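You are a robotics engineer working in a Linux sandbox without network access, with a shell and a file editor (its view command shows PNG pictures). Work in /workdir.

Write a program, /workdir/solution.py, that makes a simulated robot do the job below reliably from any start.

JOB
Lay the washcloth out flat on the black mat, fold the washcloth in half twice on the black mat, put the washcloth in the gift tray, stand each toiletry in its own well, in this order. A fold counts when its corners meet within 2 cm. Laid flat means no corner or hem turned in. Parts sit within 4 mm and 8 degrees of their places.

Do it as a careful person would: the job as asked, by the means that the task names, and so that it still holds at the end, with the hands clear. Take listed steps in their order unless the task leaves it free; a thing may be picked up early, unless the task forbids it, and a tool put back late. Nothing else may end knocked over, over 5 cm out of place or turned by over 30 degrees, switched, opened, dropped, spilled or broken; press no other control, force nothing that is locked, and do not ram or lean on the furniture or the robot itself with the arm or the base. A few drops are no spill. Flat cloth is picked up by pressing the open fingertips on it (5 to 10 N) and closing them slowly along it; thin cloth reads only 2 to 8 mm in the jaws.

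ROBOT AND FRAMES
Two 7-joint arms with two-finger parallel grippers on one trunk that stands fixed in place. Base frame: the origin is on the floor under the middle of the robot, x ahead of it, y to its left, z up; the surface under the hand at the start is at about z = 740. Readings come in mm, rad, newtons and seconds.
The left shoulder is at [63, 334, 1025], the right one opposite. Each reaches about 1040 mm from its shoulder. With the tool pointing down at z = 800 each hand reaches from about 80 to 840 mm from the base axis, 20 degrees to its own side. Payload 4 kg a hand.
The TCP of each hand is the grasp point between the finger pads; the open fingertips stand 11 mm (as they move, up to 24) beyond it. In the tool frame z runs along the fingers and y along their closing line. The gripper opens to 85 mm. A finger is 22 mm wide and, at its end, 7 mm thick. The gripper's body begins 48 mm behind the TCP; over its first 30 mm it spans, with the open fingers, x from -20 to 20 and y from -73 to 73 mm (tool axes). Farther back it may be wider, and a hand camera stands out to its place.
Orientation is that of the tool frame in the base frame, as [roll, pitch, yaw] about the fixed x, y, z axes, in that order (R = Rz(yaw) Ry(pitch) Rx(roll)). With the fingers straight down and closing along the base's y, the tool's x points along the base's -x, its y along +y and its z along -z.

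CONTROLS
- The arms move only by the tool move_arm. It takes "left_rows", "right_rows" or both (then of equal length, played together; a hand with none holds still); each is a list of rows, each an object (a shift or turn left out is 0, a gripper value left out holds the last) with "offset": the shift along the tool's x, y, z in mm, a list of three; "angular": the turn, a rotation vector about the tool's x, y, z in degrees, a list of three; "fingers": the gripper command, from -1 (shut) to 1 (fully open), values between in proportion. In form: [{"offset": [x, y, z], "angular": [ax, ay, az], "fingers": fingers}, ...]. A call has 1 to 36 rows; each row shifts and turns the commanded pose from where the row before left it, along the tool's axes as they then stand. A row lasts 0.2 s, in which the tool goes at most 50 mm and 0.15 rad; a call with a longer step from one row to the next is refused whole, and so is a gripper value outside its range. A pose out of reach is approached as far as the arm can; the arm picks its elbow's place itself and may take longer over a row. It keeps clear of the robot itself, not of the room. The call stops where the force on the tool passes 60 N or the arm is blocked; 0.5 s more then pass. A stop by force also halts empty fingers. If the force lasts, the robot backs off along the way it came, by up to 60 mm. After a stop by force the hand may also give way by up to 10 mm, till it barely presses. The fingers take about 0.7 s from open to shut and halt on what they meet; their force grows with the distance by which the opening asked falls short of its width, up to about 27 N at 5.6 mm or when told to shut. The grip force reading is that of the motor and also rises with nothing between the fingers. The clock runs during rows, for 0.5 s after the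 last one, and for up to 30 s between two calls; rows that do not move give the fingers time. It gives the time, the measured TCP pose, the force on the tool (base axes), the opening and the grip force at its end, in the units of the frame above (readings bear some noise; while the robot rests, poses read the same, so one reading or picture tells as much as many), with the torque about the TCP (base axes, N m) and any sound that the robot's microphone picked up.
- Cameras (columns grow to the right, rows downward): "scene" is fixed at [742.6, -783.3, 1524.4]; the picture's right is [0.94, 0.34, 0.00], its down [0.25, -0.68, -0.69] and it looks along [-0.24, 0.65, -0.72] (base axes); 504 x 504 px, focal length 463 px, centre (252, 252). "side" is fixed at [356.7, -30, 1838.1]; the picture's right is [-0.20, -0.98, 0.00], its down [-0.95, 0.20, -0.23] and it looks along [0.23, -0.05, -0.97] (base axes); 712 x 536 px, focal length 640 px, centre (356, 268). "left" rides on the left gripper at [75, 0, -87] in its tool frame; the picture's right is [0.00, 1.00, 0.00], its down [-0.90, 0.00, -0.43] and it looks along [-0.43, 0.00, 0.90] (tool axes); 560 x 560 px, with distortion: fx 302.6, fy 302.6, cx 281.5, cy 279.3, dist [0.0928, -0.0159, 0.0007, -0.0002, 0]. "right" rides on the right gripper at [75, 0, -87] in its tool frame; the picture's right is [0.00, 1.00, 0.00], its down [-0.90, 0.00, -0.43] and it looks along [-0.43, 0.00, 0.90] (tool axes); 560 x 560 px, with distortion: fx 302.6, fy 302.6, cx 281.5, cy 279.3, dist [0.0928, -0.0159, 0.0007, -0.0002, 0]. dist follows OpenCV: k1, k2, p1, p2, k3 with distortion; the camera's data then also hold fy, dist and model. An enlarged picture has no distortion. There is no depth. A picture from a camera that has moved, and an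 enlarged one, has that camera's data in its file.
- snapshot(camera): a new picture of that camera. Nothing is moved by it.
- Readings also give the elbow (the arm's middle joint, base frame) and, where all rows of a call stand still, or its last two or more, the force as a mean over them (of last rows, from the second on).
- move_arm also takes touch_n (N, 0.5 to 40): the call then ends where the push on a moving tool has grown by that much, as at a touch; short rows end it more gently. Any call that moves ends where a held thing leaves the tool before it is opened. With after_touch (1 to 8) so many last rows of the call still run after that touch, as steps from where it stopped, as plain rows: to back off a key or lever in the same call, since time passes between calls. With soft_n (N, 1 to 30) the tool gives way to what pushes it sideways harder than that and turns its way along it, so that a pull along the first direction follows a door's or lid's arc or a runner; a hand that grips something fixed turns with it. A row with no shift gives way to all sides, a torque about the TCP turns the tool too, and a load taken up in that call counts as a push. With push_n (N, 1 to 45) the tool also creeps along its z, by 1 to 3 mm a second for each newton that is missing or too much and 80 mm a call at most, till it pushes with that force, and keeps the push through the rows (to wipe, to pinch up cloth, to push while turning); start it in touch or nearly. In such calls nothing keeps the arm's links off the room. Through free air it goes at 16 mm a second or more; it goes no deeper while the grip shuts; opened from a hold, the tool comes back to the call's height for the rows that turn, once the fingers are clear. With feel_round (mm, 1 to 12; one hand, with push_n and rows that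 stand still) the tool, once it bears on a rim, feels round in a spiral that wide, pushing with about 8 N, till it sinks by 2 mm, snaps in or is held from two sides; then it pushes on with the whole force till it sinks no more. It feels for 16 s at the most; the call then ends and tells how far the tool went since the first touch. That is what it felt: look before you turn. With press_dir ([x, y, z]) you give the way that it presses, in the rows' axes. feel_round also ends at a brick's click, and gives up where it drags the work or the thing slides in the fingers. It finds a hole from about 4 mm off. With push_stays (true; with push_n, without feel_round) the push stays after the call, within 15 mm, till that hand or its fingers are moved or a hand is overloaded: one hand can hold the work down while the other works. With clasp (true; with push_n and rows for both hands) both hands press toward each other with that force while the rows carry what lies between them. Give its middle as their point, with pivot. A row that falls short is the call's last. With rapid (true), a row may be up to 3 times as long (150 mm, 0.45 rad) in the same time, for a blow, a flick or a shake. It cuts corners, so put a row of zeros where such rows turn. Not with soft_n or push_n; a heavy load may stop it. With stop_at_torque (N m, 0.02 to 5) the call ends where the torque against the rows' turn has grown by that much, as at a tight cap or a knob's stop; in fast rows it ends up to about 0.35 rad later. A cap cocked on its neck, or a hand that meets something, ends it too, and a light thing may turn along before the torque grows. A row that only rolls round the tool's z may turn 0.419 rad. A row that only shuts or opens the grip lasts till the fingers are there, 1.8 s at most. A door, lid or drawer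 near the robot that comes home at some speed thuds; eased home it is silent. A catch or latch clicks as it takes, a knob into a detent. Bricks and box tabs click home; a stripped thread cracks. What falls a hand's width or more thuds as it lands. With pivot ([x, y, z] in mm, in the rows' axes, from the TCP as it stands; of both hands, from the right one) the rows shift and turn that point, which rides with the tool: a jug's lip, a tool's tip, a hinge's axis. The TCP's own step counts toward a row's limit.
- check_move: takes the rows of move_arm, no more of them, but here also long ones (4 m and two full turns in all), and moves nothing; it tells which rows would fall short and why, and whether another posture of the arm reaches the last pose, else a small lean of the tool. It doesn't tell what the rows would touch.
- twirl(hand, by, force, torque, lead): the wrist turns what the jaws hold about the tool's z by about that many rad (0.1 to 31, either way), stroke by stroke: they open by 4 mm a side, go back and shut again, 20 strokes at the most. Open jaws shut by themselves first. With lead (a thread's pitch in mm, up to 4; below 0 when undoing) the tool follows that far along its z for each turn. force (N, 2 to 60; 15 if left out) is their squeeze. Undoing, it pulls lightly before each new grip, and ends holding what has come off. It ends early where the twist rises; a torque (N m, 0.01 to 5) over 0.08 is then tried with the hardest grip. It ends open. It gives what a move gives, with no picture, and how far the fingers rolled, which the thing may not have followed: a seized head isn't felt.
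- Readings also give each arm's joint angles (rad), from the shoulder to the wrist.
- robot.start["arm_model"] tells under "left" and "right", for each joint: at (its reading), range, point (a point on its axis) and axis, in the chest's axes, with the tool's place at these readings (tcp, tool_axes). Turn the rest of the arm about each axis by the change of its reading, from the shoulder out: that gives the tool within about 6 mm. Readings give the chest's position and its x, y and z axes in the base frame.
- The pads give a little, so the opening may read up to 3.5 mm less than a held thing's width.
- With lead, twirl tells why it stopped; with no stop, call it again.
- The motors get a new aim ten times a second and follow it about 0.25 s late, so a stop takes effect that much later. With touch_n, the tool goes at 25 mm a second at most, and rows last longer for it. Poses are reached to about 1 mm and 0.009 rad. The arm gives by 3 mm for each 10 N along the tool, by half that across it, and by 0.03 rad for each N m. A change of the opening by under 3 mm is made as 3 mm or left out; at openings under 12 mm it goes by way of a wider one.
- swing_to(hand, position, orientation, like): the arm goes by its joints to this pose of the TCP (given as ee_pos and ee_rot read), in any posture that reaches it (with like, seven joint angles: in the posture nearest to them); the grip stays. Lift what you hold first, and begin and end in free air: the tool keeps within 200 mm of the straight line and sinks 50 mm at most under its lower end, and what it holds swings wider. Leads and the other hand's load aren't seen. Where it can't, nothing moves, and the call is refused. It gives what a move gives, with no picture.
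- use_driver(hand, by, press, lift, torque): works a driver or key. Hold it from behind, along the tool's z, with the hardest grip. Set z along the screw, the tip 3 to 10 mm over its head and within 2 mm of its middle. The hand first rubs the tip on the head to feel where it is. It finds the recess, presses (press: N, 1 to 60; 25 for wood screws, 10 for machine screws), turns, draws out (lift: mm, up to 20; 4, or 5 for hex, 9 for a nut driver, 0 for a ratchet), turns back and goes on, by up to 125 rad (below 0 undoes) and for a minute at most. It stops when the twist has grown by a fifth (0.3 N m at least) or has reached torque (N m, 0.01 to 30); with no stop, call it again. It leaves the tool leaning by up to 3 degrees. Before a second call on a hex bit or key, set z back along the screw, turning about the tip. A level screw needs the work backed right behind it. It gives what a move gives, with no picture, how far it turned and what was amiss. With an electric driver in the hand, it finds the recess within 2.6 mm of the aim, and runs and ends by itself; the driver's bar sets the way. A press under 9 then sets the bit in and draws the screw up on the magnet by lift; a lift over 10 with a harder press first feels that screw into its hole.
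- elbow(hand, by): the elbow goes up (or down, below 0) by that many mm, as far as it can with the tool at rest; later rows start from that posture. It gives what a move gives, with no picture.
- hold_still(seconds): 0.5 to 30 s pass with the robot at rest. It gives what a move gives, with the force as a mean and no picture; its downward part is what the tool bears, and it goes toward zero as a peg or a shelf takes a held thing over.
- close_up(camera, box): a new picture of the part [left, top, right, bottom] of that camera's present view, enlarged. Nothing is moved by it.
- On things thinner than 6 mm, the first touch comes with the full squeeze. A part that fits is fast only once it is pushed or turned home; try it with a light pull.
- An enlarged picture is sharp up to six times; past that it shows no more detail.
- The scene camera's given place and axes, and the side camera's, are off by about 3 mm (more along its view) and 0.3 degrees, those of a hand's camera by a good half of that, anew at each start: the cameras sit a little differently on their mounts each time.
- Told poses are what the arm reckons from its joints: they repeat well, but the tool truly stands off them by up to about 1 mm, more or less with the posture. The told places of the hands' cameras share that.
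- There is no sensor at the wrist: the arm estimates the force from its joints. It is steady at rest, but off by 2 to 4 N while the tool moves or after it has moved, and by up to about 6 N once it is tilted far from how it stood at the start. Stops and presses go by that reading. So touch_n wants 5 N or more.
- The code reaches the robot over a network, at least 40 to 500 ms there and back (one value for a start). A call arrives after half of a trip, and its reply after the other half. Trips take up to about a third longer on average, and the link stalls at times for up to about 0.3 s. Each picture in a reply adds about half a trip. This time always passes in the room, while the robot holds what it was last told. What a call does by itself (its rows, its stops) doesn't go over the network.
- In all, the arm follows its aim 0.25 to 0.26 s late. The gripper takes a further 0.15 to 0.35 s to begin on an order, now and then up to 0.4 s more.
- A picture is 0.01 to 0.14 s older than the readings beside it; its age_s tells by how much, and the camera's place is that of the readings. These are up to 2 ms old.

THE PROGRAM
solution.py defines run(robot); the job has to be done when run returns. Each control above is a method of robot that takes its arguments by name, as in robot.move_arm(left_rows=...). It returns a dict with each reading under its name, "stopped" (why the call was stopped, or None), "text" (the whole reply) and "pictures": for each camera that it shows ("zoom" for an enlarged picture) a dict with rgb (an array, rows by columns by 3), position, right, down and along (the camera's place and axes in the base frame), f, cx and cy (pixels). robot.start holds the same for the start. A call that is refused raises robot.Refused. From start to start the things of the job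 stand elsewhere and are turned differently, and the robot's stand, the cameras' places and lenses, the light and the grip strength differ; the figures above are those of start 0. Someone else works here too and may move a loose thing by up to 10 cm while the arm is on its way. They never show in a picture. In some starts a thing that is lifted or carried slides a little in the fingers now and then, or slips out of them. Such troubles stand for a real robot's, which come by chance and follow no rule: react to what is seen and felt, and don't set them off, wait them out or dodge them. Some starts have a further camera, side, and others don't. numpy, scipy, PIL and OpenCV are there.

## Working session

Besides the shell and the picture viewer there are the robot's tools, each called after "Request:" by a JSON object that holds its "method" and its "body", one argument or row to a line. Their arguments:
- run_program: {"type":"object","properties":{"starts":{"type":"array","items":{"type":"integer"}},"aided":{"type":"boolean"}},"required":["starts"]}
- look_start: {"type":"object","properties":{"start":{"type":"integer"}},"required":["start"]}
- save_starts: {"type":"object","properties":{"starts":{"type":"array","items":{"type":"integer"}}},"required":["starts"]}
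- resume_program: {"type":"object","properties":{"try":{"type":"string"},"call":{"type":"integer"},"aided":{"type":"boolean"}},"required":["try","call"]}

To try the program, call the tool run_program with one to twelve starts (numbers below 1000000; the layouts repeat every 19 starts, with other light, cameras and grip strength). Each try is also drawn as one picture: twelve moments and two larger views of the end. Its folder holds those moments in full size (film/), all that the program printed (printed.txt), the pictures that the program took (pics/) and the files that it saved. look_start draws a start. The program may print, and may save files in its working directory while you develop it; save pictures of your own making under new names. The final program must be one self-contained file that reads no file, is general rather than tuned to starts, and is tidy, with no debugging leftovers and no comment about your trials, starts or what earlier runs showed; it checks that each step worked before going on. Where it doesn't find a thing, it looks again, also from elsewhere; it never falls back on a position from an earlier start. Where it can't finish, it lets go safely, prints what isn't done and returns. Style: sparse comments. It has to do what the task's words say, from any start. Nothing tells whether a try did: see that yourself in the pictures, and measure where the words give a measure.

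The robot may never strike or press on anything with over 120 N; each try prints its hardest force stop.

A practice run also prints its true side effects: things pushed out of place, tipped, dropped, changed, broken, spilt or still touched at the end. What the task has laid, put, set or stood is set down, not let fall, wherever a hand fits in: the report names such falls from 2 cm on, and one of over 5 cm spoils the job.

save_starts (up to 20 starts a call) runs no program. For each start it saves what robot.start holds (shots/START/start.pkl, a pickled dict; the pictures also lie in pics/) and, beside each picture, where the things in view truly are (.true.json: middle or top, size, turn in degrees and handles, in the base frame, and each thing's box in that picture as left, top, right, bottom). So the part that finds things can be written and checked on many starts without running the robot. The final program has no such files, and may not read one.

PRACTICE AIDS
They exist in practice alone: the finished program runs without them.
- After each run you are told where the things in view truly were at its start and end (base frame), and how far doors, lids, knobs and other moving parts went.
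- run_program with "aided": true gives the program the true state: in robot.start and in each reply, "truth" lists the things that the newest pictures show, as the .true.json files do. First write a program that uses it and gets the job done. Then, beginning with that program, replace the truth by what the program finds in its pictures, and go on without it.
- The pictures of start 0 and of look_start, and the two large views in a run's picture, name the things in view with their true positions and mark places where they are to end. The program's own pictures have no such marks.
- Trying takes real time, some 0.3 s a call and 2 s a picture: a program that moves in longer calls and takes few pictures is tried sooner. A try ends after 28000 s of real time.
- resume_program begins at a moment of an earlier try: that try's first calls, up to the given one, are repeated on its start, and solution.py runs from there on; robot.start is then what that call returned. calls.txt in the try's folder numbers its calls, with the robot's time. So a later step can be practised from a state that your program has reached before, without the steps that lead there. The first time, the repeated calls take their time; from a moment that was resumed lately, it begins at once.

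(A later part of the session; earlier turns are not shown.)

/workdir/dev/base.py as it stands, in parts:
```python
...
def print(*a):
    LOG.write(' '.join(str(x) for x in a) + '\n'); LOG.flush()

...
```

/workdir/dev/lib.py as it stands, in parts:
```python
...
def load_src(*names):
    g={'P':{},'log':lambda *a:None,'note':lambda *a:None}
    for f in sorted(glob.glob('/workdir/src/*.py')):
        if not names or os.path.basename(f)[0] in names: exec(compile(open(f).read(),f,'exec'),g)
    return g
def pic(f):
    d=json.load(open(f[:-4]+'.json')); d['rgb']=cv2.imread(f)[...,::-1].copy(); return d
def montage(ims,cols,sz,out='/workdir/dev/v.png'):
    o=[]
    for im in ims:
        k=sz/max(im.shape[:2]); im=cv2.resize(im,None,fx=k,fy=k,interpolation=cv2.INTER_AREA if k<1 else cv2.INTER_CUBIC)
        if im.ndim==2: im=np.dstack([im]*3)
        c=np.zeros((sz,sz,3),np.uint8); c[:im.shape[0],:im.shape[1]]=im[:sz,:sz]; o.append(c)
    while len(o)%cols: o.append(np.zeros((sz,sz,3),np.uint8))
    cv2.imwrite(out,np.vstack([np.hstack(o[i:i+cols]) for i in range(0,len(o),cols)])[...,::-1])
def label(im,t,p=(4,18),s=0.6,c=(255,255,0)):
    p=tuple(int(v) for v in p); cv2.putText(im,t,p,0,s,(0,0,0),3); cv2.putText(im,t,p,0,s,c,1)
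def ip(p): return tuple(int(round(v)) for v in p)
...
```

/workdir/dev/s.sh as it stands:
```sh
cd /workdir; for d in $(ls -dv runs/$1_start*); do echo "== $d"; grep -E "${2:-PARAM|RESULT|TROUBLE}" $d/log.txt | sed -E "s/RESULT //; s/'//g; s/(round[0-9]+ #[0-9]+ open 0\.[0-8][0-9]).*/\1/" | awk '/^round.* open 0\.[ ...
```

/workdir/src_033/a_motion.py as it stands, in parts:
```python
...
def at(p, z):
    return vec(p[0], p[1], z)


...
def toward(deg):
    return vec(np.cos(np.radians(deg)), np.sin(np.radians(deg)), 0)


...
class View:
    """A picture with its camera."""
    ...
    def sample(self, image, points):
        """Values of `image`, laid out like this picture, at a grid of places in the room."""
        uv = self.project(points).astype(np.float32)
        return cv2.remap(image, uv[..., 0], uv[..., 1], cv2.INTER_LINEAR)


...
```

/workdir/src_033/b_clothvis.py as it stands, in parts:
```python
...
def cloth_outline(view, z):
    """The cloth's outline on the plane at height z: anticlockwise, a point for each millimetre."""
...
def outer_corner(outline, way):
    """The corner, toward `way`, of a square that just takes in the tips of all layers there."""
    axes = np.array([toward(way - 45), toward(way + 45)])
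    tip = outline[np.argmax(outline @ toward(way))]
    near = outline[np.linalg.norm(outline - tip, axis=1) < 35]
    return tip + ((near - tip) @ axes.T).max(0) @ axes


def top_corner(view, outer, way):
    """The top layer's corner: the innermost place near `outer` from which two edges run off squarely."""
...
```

View /workdir/dev/v.png

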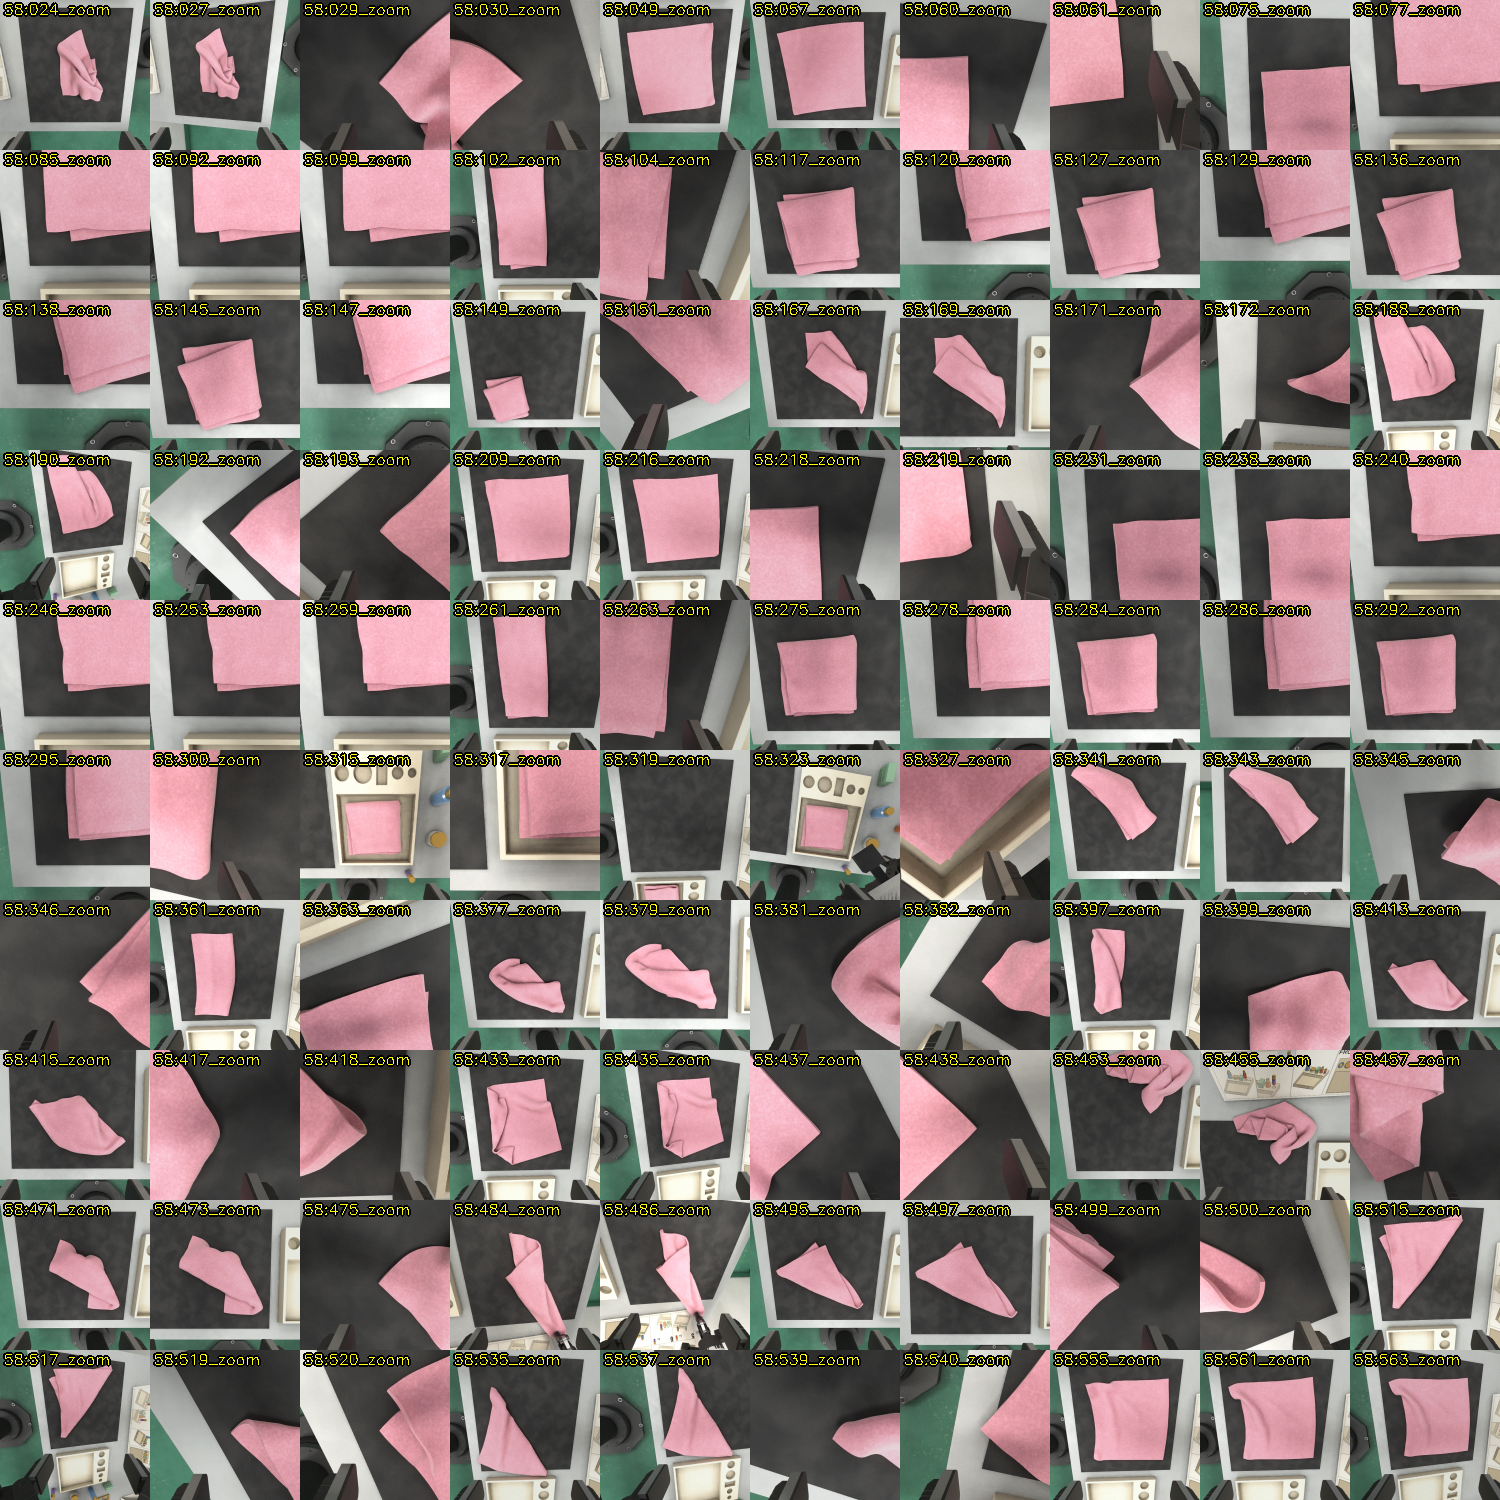

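View /workdir/dev/v2.png

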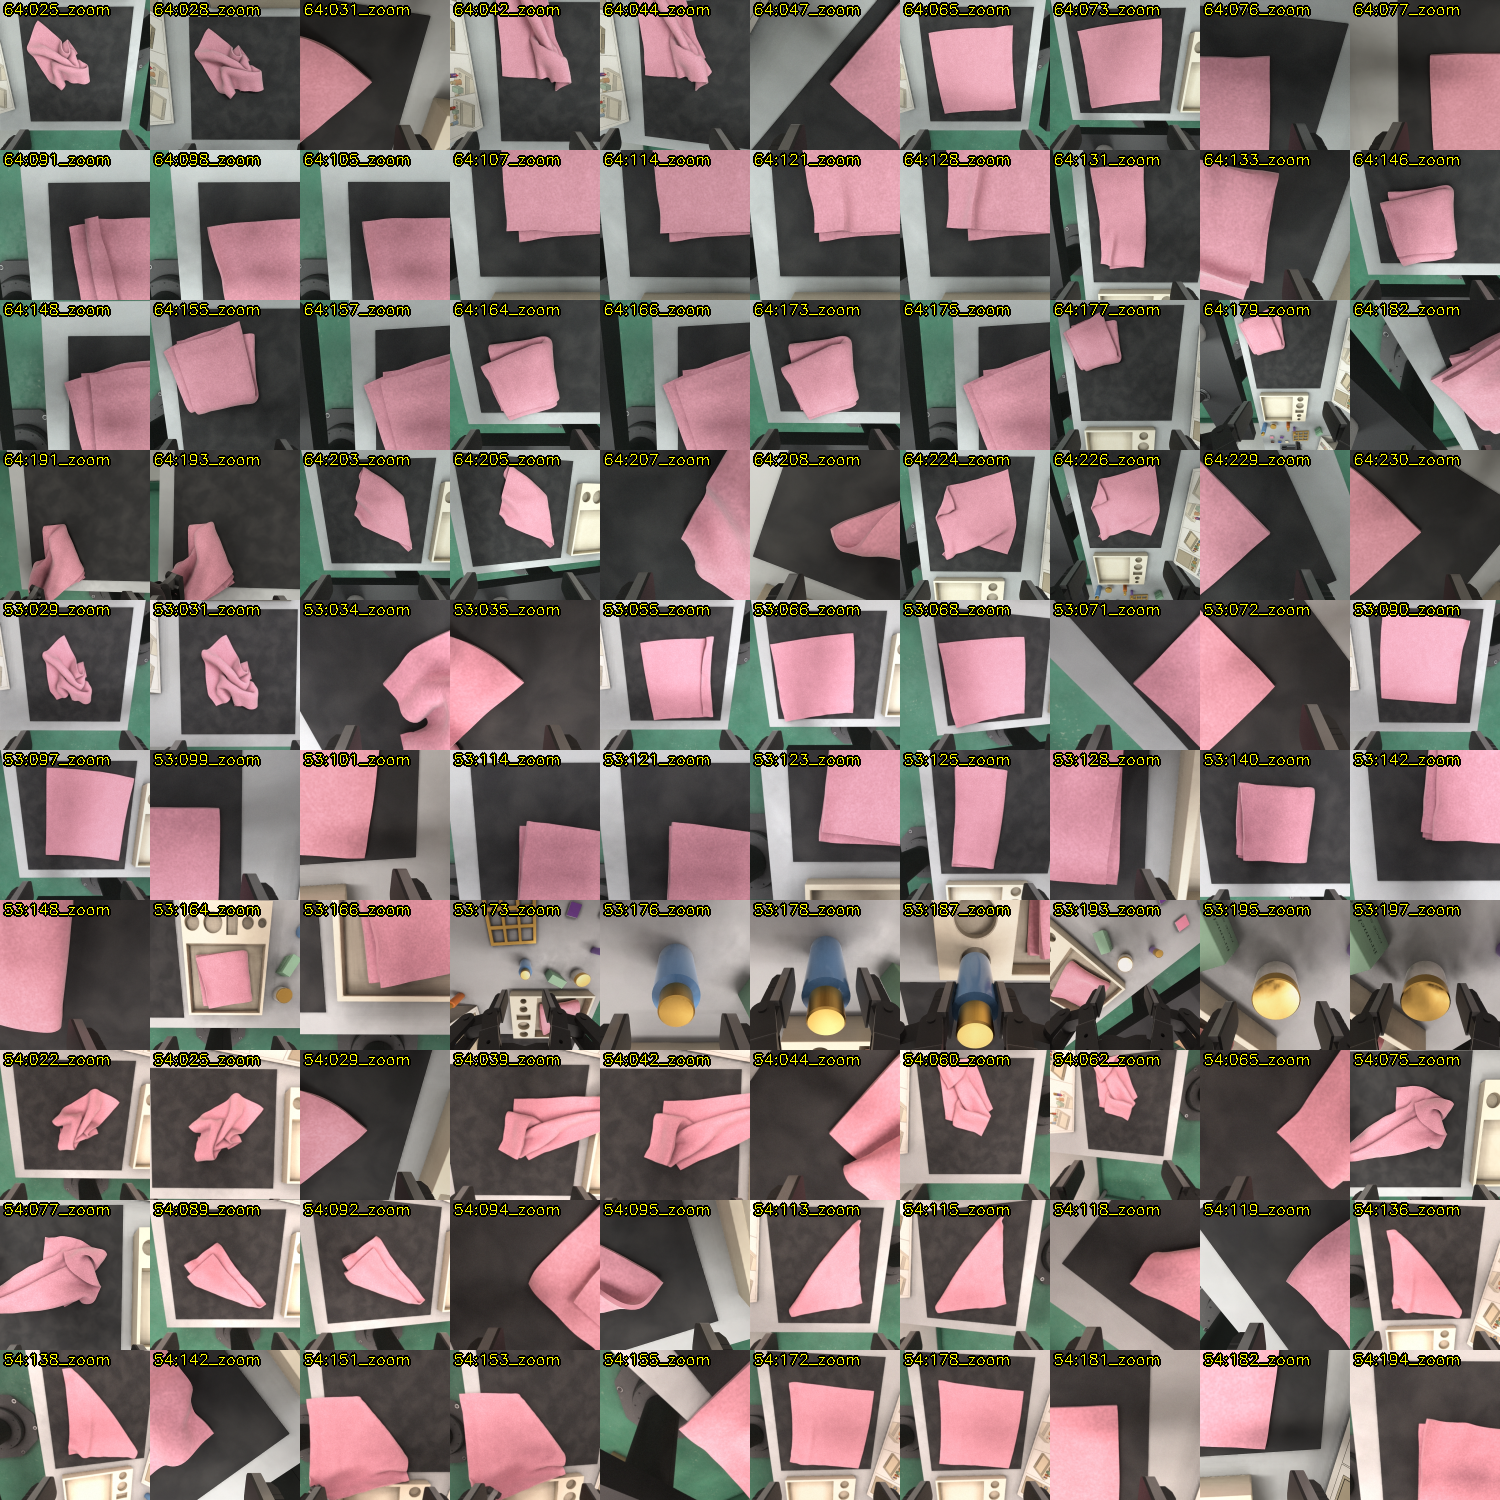

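```bash
cd /workdir && cat src/b_clothvis.py; ls dev
```

```text
# ---------------------------------------------------------------- seeing the cloth

MAT = vec(360, 380)
MAT_TOP = TABLE + 2
CLOTH = 280.0
CLOTH_TOP = MAT_TOP + 3.5


def chroma(rgb):
    """Log ratios of red and of blue to green."""
    c = np.log(rgb.astype(np.float32) + 4)
    return c[..., 0] - c[..., 1], c[..., 2] - c[..., 1]


def largest(mask):
    labels, n = ndimage.label(mask)
    return labels == 1 + np.argmax(np.bincount(labels.ravel())[1:]) if n else mask


def border(mask):
    found = cv2.findContours(mask.astype(np.uint8), cv2.RETR_EXTERNAL, cv2.CHAIN_APPROX_NONE)[0]
    return max(found, key=cv2.contourArea)[:, 0].astype(float)


def area(outline):
    return cv2.contourArea(outline[:, :2].astype(np.float32), oriented=True)


def balanced(view, blur=0.8):
    """The picture, smoothed, with the colour cast of its grey parts taken out."""
    rgb = cv2.GaussianBlur(view.rgb.astype(np.float32), (0, 0), blur)
    red, blue = chroma(rgb)
    grey = (np.abs(red) < 0.14) & (np.abs(blue) < 0.18) & (rgb.max(2) < 240) & (rgb[..., 1] > 30)
    if grey.sum() > 500:
        rgb *= np.exp(-vec(np.median(red[grey]), 0, np.median(blue[grey]))).astype(np.float32)
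    return rgb


def pink_mask(view):
    rgb = balanced(view)
    red, blue = chroma(rgb)
    excess = rgb[..., 0] - rgb[..., 1]
    core = largest(ndimage.binary_opening((red > 0.18) & (blue > -0.03) & (blue < 0.75 * red) & (excess > 20)))
    if core.sum() < 150:
        return None
    pale = (rgb[..., 0] > 190) & (excess > 16) & (blue > 0.015)
    mask = (excess > 0.42 * np.median(excess[core])) & (red > 0.12) & (blue > -0.14) | pale
    return ndimage.binary_fill_holes(ndimage.binary_propagation(core & mask, mask=mask))


def cloth_outline(view, z):
    """The cloth's outline on the plane at height z: anticlockwise, a point for each millimetre."""
    mask = pink_mask(view)
    if mask is None:
        return None
    line = view.on_plane(ndimage.gaussian_filter1d(border(mask), 1.0, axis=0, mode='wrap'), z)
    line = line if area(line) > 0 else line[::-1]
    line = np.vstack([line, line[:1]])
    run = np.r_[0, np.cumsum(np.linalg.norm(np.diff(line, axis=0), axis=1))]
    if not 100 < run[-1] < 4000:
        return None
    return np.column_stack([np.interp(np.arange(int(run[-1])), run, line[:, k]) for k in range(3)])


def middle(outline):
    m = cv2.moments(outline[:, :2].astype(np.float32))
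    return vec(m['m10'] / m['m00'], m['m01'] / m['m00'], outline[0, 2])


class Corner:
    """A sharp, roughly square tip of an outline."""

    def __init__(self, outline, index):
        self.score = 0.0
        sides, anchors, self.lengths = [], [], []
        for way in (1, -1):
            run = outline[(index + way * np.arange(260)) % len(outline)]
            anchor = run[4:17].mean(0)
            side = unit(run[11:17].mean(0) - run[4:10].mean(0))
            chords = run[8:] - run[:-8]
            bent = chords[4:] @ side < 0.8 * np.linalg.norm(chords[4:], axis=1)
            self.lengths.append(8 + (np.argmax(bent) if bent.any() else len(bent)))
            sides.append(side)
            anchors.append(anchor)
        self.sides = sides
        self.angle = np.degrees(np.arccos(np.clip(sides[0] @ sides[1], -1, 1)))
        self.inward = unit(sides[0] + sides[1])
        along = np.linalg.lstsq(np.column_stack([sides[0], -sides[1]]), anchors[1] - anchors[0], rcond=None)[0]
        self.point = anchors[0] + along[0] * sides[0]
        half = np.radians(self.angle / 2)
        self.radius = norm(self.point - outline[index]) * np.sin(half) / max(1 - np.sin(half), 0.05)


def bends(outline, span, least):
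    ahead, behind = np.roll(outline, -span, 0) - outline, outline - np.roll(outline, span, 0)
    bend = np.degrees(np.arctan2(np.cross(behind, ahead)[:, 2], (ahead * behind).sum(1)))
    return np.flatnonzero((bend > least) & (bend == ndimage.maximum_filter1d(bend, 3 * span, mode='wrap')))


def sharp_corners(outline):
    found = [Corner(outline, i) for i in bends(outline, 7, 45)]
    return [c for c in found if 55 < c.angle < 112 and c.radius < 6.5]


def meet(origins, directions):
    """The point nearest to several rays, and by how much they miss it."""
    across = [np.eye(3) - np.outer(d, d) for d in map(unit, directions)]
    point = np.linalg.solve(sum(across), sum(A @ o for A, o in zip(across, origins)))
    return point, max(norm(A @ (point - o)) for A, o in zip(across, origins))


def lying_corners(views, z):
    """Corners seen from two places, with their true heights, the most open first."""
    outlines = [cloth_outline(view, z) for view in views]
    if any(outline is None for outline in outlines):
        return []
    first, second = map(sharp_corners, outlines)
    found = []
    for a in first:
        for b in second:
            if norm(a.point - b.point) < 12 and a.inward @ b.inward > 0.9:
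                origins = [view.origin for view in views]
                point, miss = meet(origins, [a.point - origins[0], b.point - origins[1]])
                if miss < 2.5:
                    best = max(a, b, key=lambda c: min(c.lengths))
                    best.height = point[2] - z
                    best.point = at(point, z)
                    best.score = (min(70, *best.lengths) + 0.1 * min(100, max(best.lengths))
                                  - 4 * max(0, abs(best.height) - 4) - 1.5 * max(0, abs(a.angle + b.angle - 180) / 2 - 8)
                                  - 6 * max(0, (a.radius + b.radius) / 2 - 3.5))
                    found.append(best)
    return sorted(found, key=lambda c: -c.score)


def box_round(points):
    """The centre, the two sides and the turn (within 45 degrees) of the smallest rectangle round the points."""
    centre, sides, yaw = cv2.minAreaRect(points[:, :2].astype(np.float32))
    if abs(wrap(yaw, 180)) > 45:
        sides = sides[::-1]
    return vec(*centre, points[0, 2]), vec(*sides), wrap(yaw, 90)


def mat_box(view):
    """The rectangle round the dark patch that the cloth lies on."""
    rgb = balanced(view, 1.2)
    red, blue = chroma(rgb)
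    clear = np.broadcast_to(np.arange(len(rgb))[:, None] < view.centre[1] + 0.12 * view.focal[1], red.shape)
    grey = (np.abs(red) < 0.2) & (np.abs(blue) < 0.22) & clear
    level = cv2.threshold(np.uint8(16 * np.sqrt(rgb[..., 1][grey])), 0, 255, cv2.THRESH_OTSU)[0]
    dark = grey & (16 * np.sqrt(rgb[..., 1]) < level)
    cloth = pink_mask(view)
    if cloth is not None:
        dark |= ndimage.binary_dilation(cloth, iterations=3) & clear
    patch = largest(ndimage.binary_opening(ndimage.binary_fill_holes(dark), iterations=4))
    patch &= grey
    if patch.sum() < 2000:
        return None
    return box_round(view.on_plane(cv2.convexHull(np.argwhere(patch)[:, ::-1].astype(np.int32))[:, 0], MAT_TOP))


def flat_corners(outline):
    """The four corners, from the far left one anticlockwise, if the outline is that of the cloth lying flat."""
    centre, sides, yaw = box_round(outline)
    if np.abs(sides - CLOTH).max() > 18:
        return None
    tips = [int(np.argmax(outline @ toward(yaw + a))) for a in (45, 135, 225, 315)]
    points = outline[tips]
    spans = np.linalg.norm(points - np.roll(points, 1, 0), axis=1)
    diagonals = np.linalg.norm(points[:2] - points[2:], axis=1) / np.sqrt(2)
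    log('FLAT', area(outline) / CLOTH ** 2, spans, diagonals)  # DEV
    if area(outline) < 0.92 * CLOTH ** 2 or spans.min() < CLOTH - 32 or diagonals.min() < CLOTH - 19:
        return None
    corners = [Corner(outline, tip) for tip in tips]
    for corner, point in zip(corners, points):
        corner.inward = unit(centre - point)
        corner.point = point
    return corners


def outer_corner(outline, way):
    """The corner, toward `way`, of a square that just takes in the tips of all layers there."""
    axes = np.array([toward(way - 45), toward(way + 45)])
    tip = outline[np.argmax(outline @ toward(way))]
    near = outline[np.linalg.norm(outline - tip, axis=1) < 35]
    return tip + ((near - tip) @ axes.T).max(0) @ axes


def top_corner(view, outer, way):
    """The top layer's corner: the innermost place near `outer` from which two edges run off squarely."""
    half = 150
    steps = np.arange(-half, half + 1) / 2
    grid = outer - toward(way) * 40 + steps[:, None, None] * toward(way - 45) + steps[:, None] * toward(way + 45)
    light = np.log(view.sample(view.rgb.astype(np.float32).mean(2), grid) + 10)
    light = np.clip(light - np.median(light[half - 40:half, half - 40:half]), -0.4, 0.4)

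    def edges(image):
        slope = ndimage.gaussian_filter(image, (1.5, 3), (1, 0)) - ndimage.gaussian_filter(image, (6, 3), (1, 0))
        return slope / (1.5 * np.median(np.abs(slope[half - 70:half, half - 70:half])) + 1e-5)

    def rays(image, slant):
        M = cv2.getRotationMatrix2D((half, half), slant, 1)
        turned = cv2.warpAffine(image, M, image.shape, borderMode=cv2.BORDER_REPLICATE)
        run = ndimage.uniform_filter1d(np.clip(edges(turned), -5, 5), 49, 1, origin=24)
        return cv2.warpAffine(np.abs(run), M, image.shape, flags=cv2.INTER_LINEAR | cv2.WARP_INVERSE_MAP)

    def crest(image, i, j):
        profile = np.abs(edges(image)[i - 1:i + 24, j - 20:j - 8].mean(1))
        peaks = (profile == ndimage.maximum_filter1d(profile, 9)) & (profile > 3)
        return i - 1 + np.argmax(peaks) if peaks.any() else i + 4

    first, second = (np.max([rays(image, slant) for slant in range(-24, 25, 3)], 0) for image in (light, light.T))
    found = half - 30 + np.argwhere(np.minimum(first, second.T)[half - 30:half + 75, half - 30:half + 75] > 3.1)
    if not len(found):
        return None
    i, j = found[np.argmin(found.sum(1))]
    return grid[crest(light, i, j), crest(light.T, j, i)]


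def looks_folded(outline):
    sides = box_round(outline)[1]
    return sides.min() < 0.65 * CLOTH and area(outline) > 0.83 * sides.prod()


def well_inside(outline, way, depth=32):
    """The point that lies farthest toward `way` among those well within the outline."""
    contour = outline[::3, :2].astype(np.float32)
    grid = np.array(list(itertools.product(*(np.arange(low, high, 6.0) for low, high in zip(contour.min(0), contour.max(0))))))
    depths = np.array([cv2.pointPolygonTest(contour, tuple(map(float, point)), True) for point in grid])
    deep = grid[depths >= min(depth, depths.max())]
    return at(deep[np.argmax(deep @ toward(way)[:2])], CLOTH_TOP)


def blunt_corners(outline, known):
    """The outline's other tips: folds, and corners that are crumpled or lie on each other."""
    found = []
    for index in bends(outline, 22, 40):
        tip = Corner(outline, index)
        tip.point = outline[index]
        tip.inward = unit(outline[index - 60] + outline[(index + 60) % len(outline)] - 2 * tip.point)
        if all(norm(tip.point - corner.point) > 25 for corner in known):
            found.append(tip)
    return found


def side_pairs(outline, corners):
    """Pairs of corners that a straight side joins, with a merit: over 100 where it is a whole edge."""
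    place = {c: np.argmin(np.linalg.norm(outline - c.point, axis=1)) for c in corners}
    pairs = []
    for a, b in itertools.permutations(corners, 2):
        run, chord = (place[b] - place[a]) % len(outline), b.point - a.point
        if (CLOTH - 50 < run < CLOTH + 40 and 185 < norm(chord) < CLOTH + 10 and min(a.score, b.score) > 42
                and min(a.sides[0] @ unit(chord), -b.sides[1] @ unit(chord)) > 0.5):
            pairs.append((100 + min(a.score, b.score) + 0.2 * norm(chord) - 0.3 * abs(run - CLOTH), a, b))
        elif 175 < norm(chord) < CLOTH + 30 and run < 1.12 * norm(chord):
            pairs.append((0.5 * (a.score + b.score) - 0.2 * abs(run - CLOTH + 10), a, b))
    return sorted(pairs, key=lambda pair: -pair[0])
_e.py
base.py
c.sh
d0.pkl
d12.pkl
d17.pkl
d4.pkl
d8.pkl
d9.pkl
e1.py
e10.py
e11.py
e12.py
e13.py
e14.py
e15.py
e16.py
e2.py
e27.py
e3.py
e4.py
e5.py
e6.py
e7.py
e8.py
e9.py
ev.py
final.py
final.sh
final_029.py
final_033.py
inhand.py
ins.pkl
ins.py
jx.npy
k.py
lib.py
lint.py
m_left.png
m_right.png
m_scene.png
m_side.png
mk.sh
mont.py
ov.py
ov2.py
pic.py
r.sh
s.sh
s2.sh
s3.sh
s4.sh
shim.py
sub.py
t1.py
t_cal.py
t_cloth.py
t_col.py
t_col2.py
t_cov.py
t_ins.py
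t_ins2.py
t_item.py
t_jx.py
t_lab.py
t_mount.py
t_off.py
t_plan.py
t_plan2.py
t_shape.py
t_surv.py
t_surv2.py
t_surv3.py
t_ten.py
t_top.py
t_top2.py
t_tr.py
t_tray0.py
tile.py
v.png
v2.png
var.sh
x_common.py
```

```bash
cd /workdir && sed -n 60,200p dev/shim.py; cat dev/mk.sh dev/s4.sh
```

```text
        log('CORNER', c.point[:2], 'true', k, 'err', int(norm((C[k] - c.point)[:2])), 'score', int(c.score), 'h', int(c.height), 'ang', int(c.angle), 'rad', c.radius, 'len', *c.lengths)
KEYS = {(533, 50): 0, (576, 190): 1, (500, 269): 2, (501, 239): 3, (543, 120): 4, (518, 142): 5, (517, 175): 6, (492, 203): 7, (484, 289): 8, (415, 148): 9, (477, 183): 10, (546, 161): 11, (496, 231): 12, (527, 84): 13, (628, 76): 14, (514, 306): 15, (538, 110): 16, (471, 199): 17, (534, 263): 18}
def layout(rig):
    m = np.array(truth(rig, 'washcloth')['centre'][:2])
    return KEYS[min(KEYS, key=lambda k: norm(m - k))]
def result(rig, tag, view=None):
    t = truth(rig, 'washcloth')
    if view is not None: cv2.imwrite('view_%s.jpg' % tag, view.rgb[..., ::-1])
    if not t: return
    C = corners(rig); D = np.linalg.norm((C[:, None] - C)[..., :2], axis=2); D3 = np.linalg.norm(C[:, None] - C, axis=2)
    s = ''
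    if tag.startswith('f1'):
        for i in np.argsort(-C[:, 1])[[0, 3]]:
            j = np.argsort(D[i])[1]; a, b = (i, j) if C[i, 2] > C[j, 2] else (j, i); s += ' %d-%d%s' % (a, b, (C[a] - C[b]).astype(int).tolist())
    else:
        o = np.argsort(C[:, 2]); s = 'maxxy %d max3 %d ' % (D.max(), D3.max()) + str((C[o] - C[o[0]]).astype(int)[1:].tolist())
    log('RESULT', tag, '#%d' % _N[0], s.replace(', ', ','), 'open', t['lies_open'], 'top', int(t['top_z']), t['centre'], '' if view is None else box_round(cloth_outline(view, 752)))

import pickle
_D = open('d.pkl', 'wb')
def keep(rig, hand, view):
    pickle.dump(dict(kind='view', n=_N[0], hand=hand, pose=rig.pose(hand), width=rig.width(hand), origin=view.origin, axes=view.axes, truth=rig.state.get('truth'), cast=P.get('cast')), _D); _D.flush()
def log_miss(rig, part):
    for h in part: pickle.dump(dict(kind='miss', n=_N[0], hand=h, goal=part[h][-1], pose=rig.pose(h), stopped=rig.state['stopped']), _D)
def flat_result(rig, tag):
    t = truth(rig, 'washcloth')
    if not t: return
    C = corners(rig); c = C - C.mean(0); o = np.argsort(np.arctan2(c[:, 1], c[:, 0]) % (2 * np.pi)); c = c[o]
    log('RESULT', tag, '#%d' % _N[0], 'open', t['lies_open'], 'top', int(t['top_z']), 'spans', str(np.linalg.norm((c - np.roll(c, 1, 0))[:, :2], axis=1).astype(int)), 'diag', str((np.linalg.norm((c[:2] - c[2:])[:, :2], axis=1) / 2 ** .5).astype(int)), 'z', str((C[o, 2] - 745).astype(int)), 'at', str(C.mean(0)[:2].astype(int)), 'yaw %d' % (heading(c[0] - c[3]) - 90))
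def stack(rig, tag, yaw, view=None):
    t = truth(rig, 'washcloth')
    if not t: return
    if view is not None:
        cv2.imwrite('%s_%03d.jpg' % (tag, _N[0]), view.rgb[..., ::-1])
        pickle.dump(dict(kind='stack', tag=tag, n=_N[0], view=view.__dict__, C=corners(rig)[P['order']], yaw=yaw, par={k: v for k, v in P.items()}), _D); _D.flush()
    C = corners(rig)[P['order']] @ turn(UP, yaw); D = np.linalg.norm((C[:, None] - C)[..., :2], axis=2)
    s = str(np.round([C[1] - C[0], C[2] - C[3]]).astype(int).tolist()) + ' max %d' % max(D[0, 1], D[2, 3]) if tag[:2] == 'f1' else str(np.round(C[1:] - C[0]).astype(int).tolist()) + ' max %d' % D.max()
    o = None if view is None else cloth_outline(view, 754)
    log('RESULT', tag, '#%d' % _N[0], s.replace(', ', ','), 'top', int(t['top_z']), '' if o is None else '%s fill %.2f' % (box_round(o)[1].astype(int), area(o) / box_round(o)[1].prod()))
def order_corners(rig):
    if truth(rig, 'washcloth'):
        c = corners(rig) - corners(rig).mean(0); P['order'] = [int(np.argmax(c @ toward(a))) for a in (135, 45, -45, -135)]
def log_layers(rig, view, top, outer, way):
    if not truth(rig, 'washcloth') or 'order' not in P: log('LAYERS', top, outer); return
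    C = corners(rig)[P['order']]; k = 2 if wrap(way) < 0 else 1 if norm(C[0] - C[3]) > 150 else 3
    A = np.array([toward(way - 45), toward(way + 45)]); near = C[np.linalg.norm(C - C[k], axis=1) < 80]
    log('LAYERS', k, 'top err', None if top is None else A @ (top - C[k]), 'outer err', A @ outer - (near @ A.T).max(0))
    pickle.dump(dict(kind='layers', n=_N[0], view=view.__dict__, c=C[k], outer=outer, way=way), _D); _D.flush()

def log_thing(rig, tag, th):
    t = truth(rig, th.name)
    log('THING' if tag == 'spot' else 'RESULT', tag, th.name[:4], th.middle, 'tilt %d' % np.degrees(np.arccos(np.clip(th.R[2, 2], -1, 1))), 'q', th.score, th.quality, *(() if not t else ('err', th.middle - t['centre'], 'tilt', t['tilt'])))

cd /workdir; cat src/[a-y]*.py dev/shim.py $1 > solution.py; python3 -m py_compile solution.py; date
sh /workdir/dev/s.sh $1 "RESULT (round|brushed|smooth|plan|taut|f1 |f2|survey|no ne|inspect)|TROUBLE" | sed -E 's/ top [0-9]+ *$//; s/ top [0-9]+ spans.*//; s/ #[0-9]+ \[\[.*\]\]//; s/ jut.*max/ max/; s/== runs.[0-9]*_start/\n== /; s/ span 234//; s/(survey [0-9]).*/\1/; s/(inspect ....).*tilt/\1/; s/taut 234 234.*/T/; s/(taut [0-9]+ [0-9]+).*/\1/; s/ open /=/; s/round[0-9]+ //' | tr '\n' '|' | sed 's/||/\n/g'
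```

```bash
cd /workdir && cat > dev/t_top3.py <<'EOF'
from lib import *
g=load_src(); globals().update(g)
ims=[]
for s,ns,way,z in ((58,(77,85,92,99,240,246,259),225,757),(64,(107,114,121,128),225,757),(58,(120,295),135,765),(58,(317,),135,769),(64,(148,),135,765)):
    for n in ns:
        v=View(pic('/workdir/runs/033_start%d/pics/%03d_zoom.png'%(s,n)))
        o=cloth_outline(v,z-3); outer=at(outer_corner(o,way),z); top=top_corner(v,outer,way)
        st=np.arange(-150,150)/3
        grid=outer-toward(way)*25+st[:,None,None]*toward(way-45)+st[:,None]*toward(way+45)
        im=v.sample(v.rgb,grid).copy()
        gl=im.astype(np.float32).mean(2); m=np.median(gl[60:140,60:140]); im=np.uint8(np.clip(128+(gl-m)*3,0,255)); im=np.dstack([im]*3)
        def px(p): d=p-(outer-toward(way)*25); return ip((d@toward(way+45)*3+150,d@toward(way-45)*3+150))
        cv2.circle(im,px(outer),4,(0,255,0),1)
        if top is not None: cv2.circle(im,px(top),6,(255,0,0),2)
        label(im,'%d:%d'%(s,n)); print(s,n,np.round(outer[:2]),None if top is None else np.round(top[:2]))
        ims.append(im)
montage(ims,5,300)
EOF
cd dev && python3 t_top3.py
```

```text
58 77 [450.  26.] [480.  27.]
58 85 [448.  26.] [480.  27.]
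58 92 [447.  27.] [480.  27.]
58 99 [445.  33.] [480.  28.]
58 240 [477.  27.] [478.  36.]
58 246 [478.  27.] [479.  36.]
58 259 [479.  27.] [480.  37.]
64 107 [315.  93.] [320. 111.]
64 114 [319.  93.] [320. 105.]
64 121 [325.  93.] [364. 106.]
64 128 [302.  94.] [334. 109.]
58 120 [419. 307.] [449. 302.]
58 295 [458. 322.] [466. 307.]
58 317 [470. -63.] [475. -79.]
64 148 [267. 374.] [300. 370.]
```

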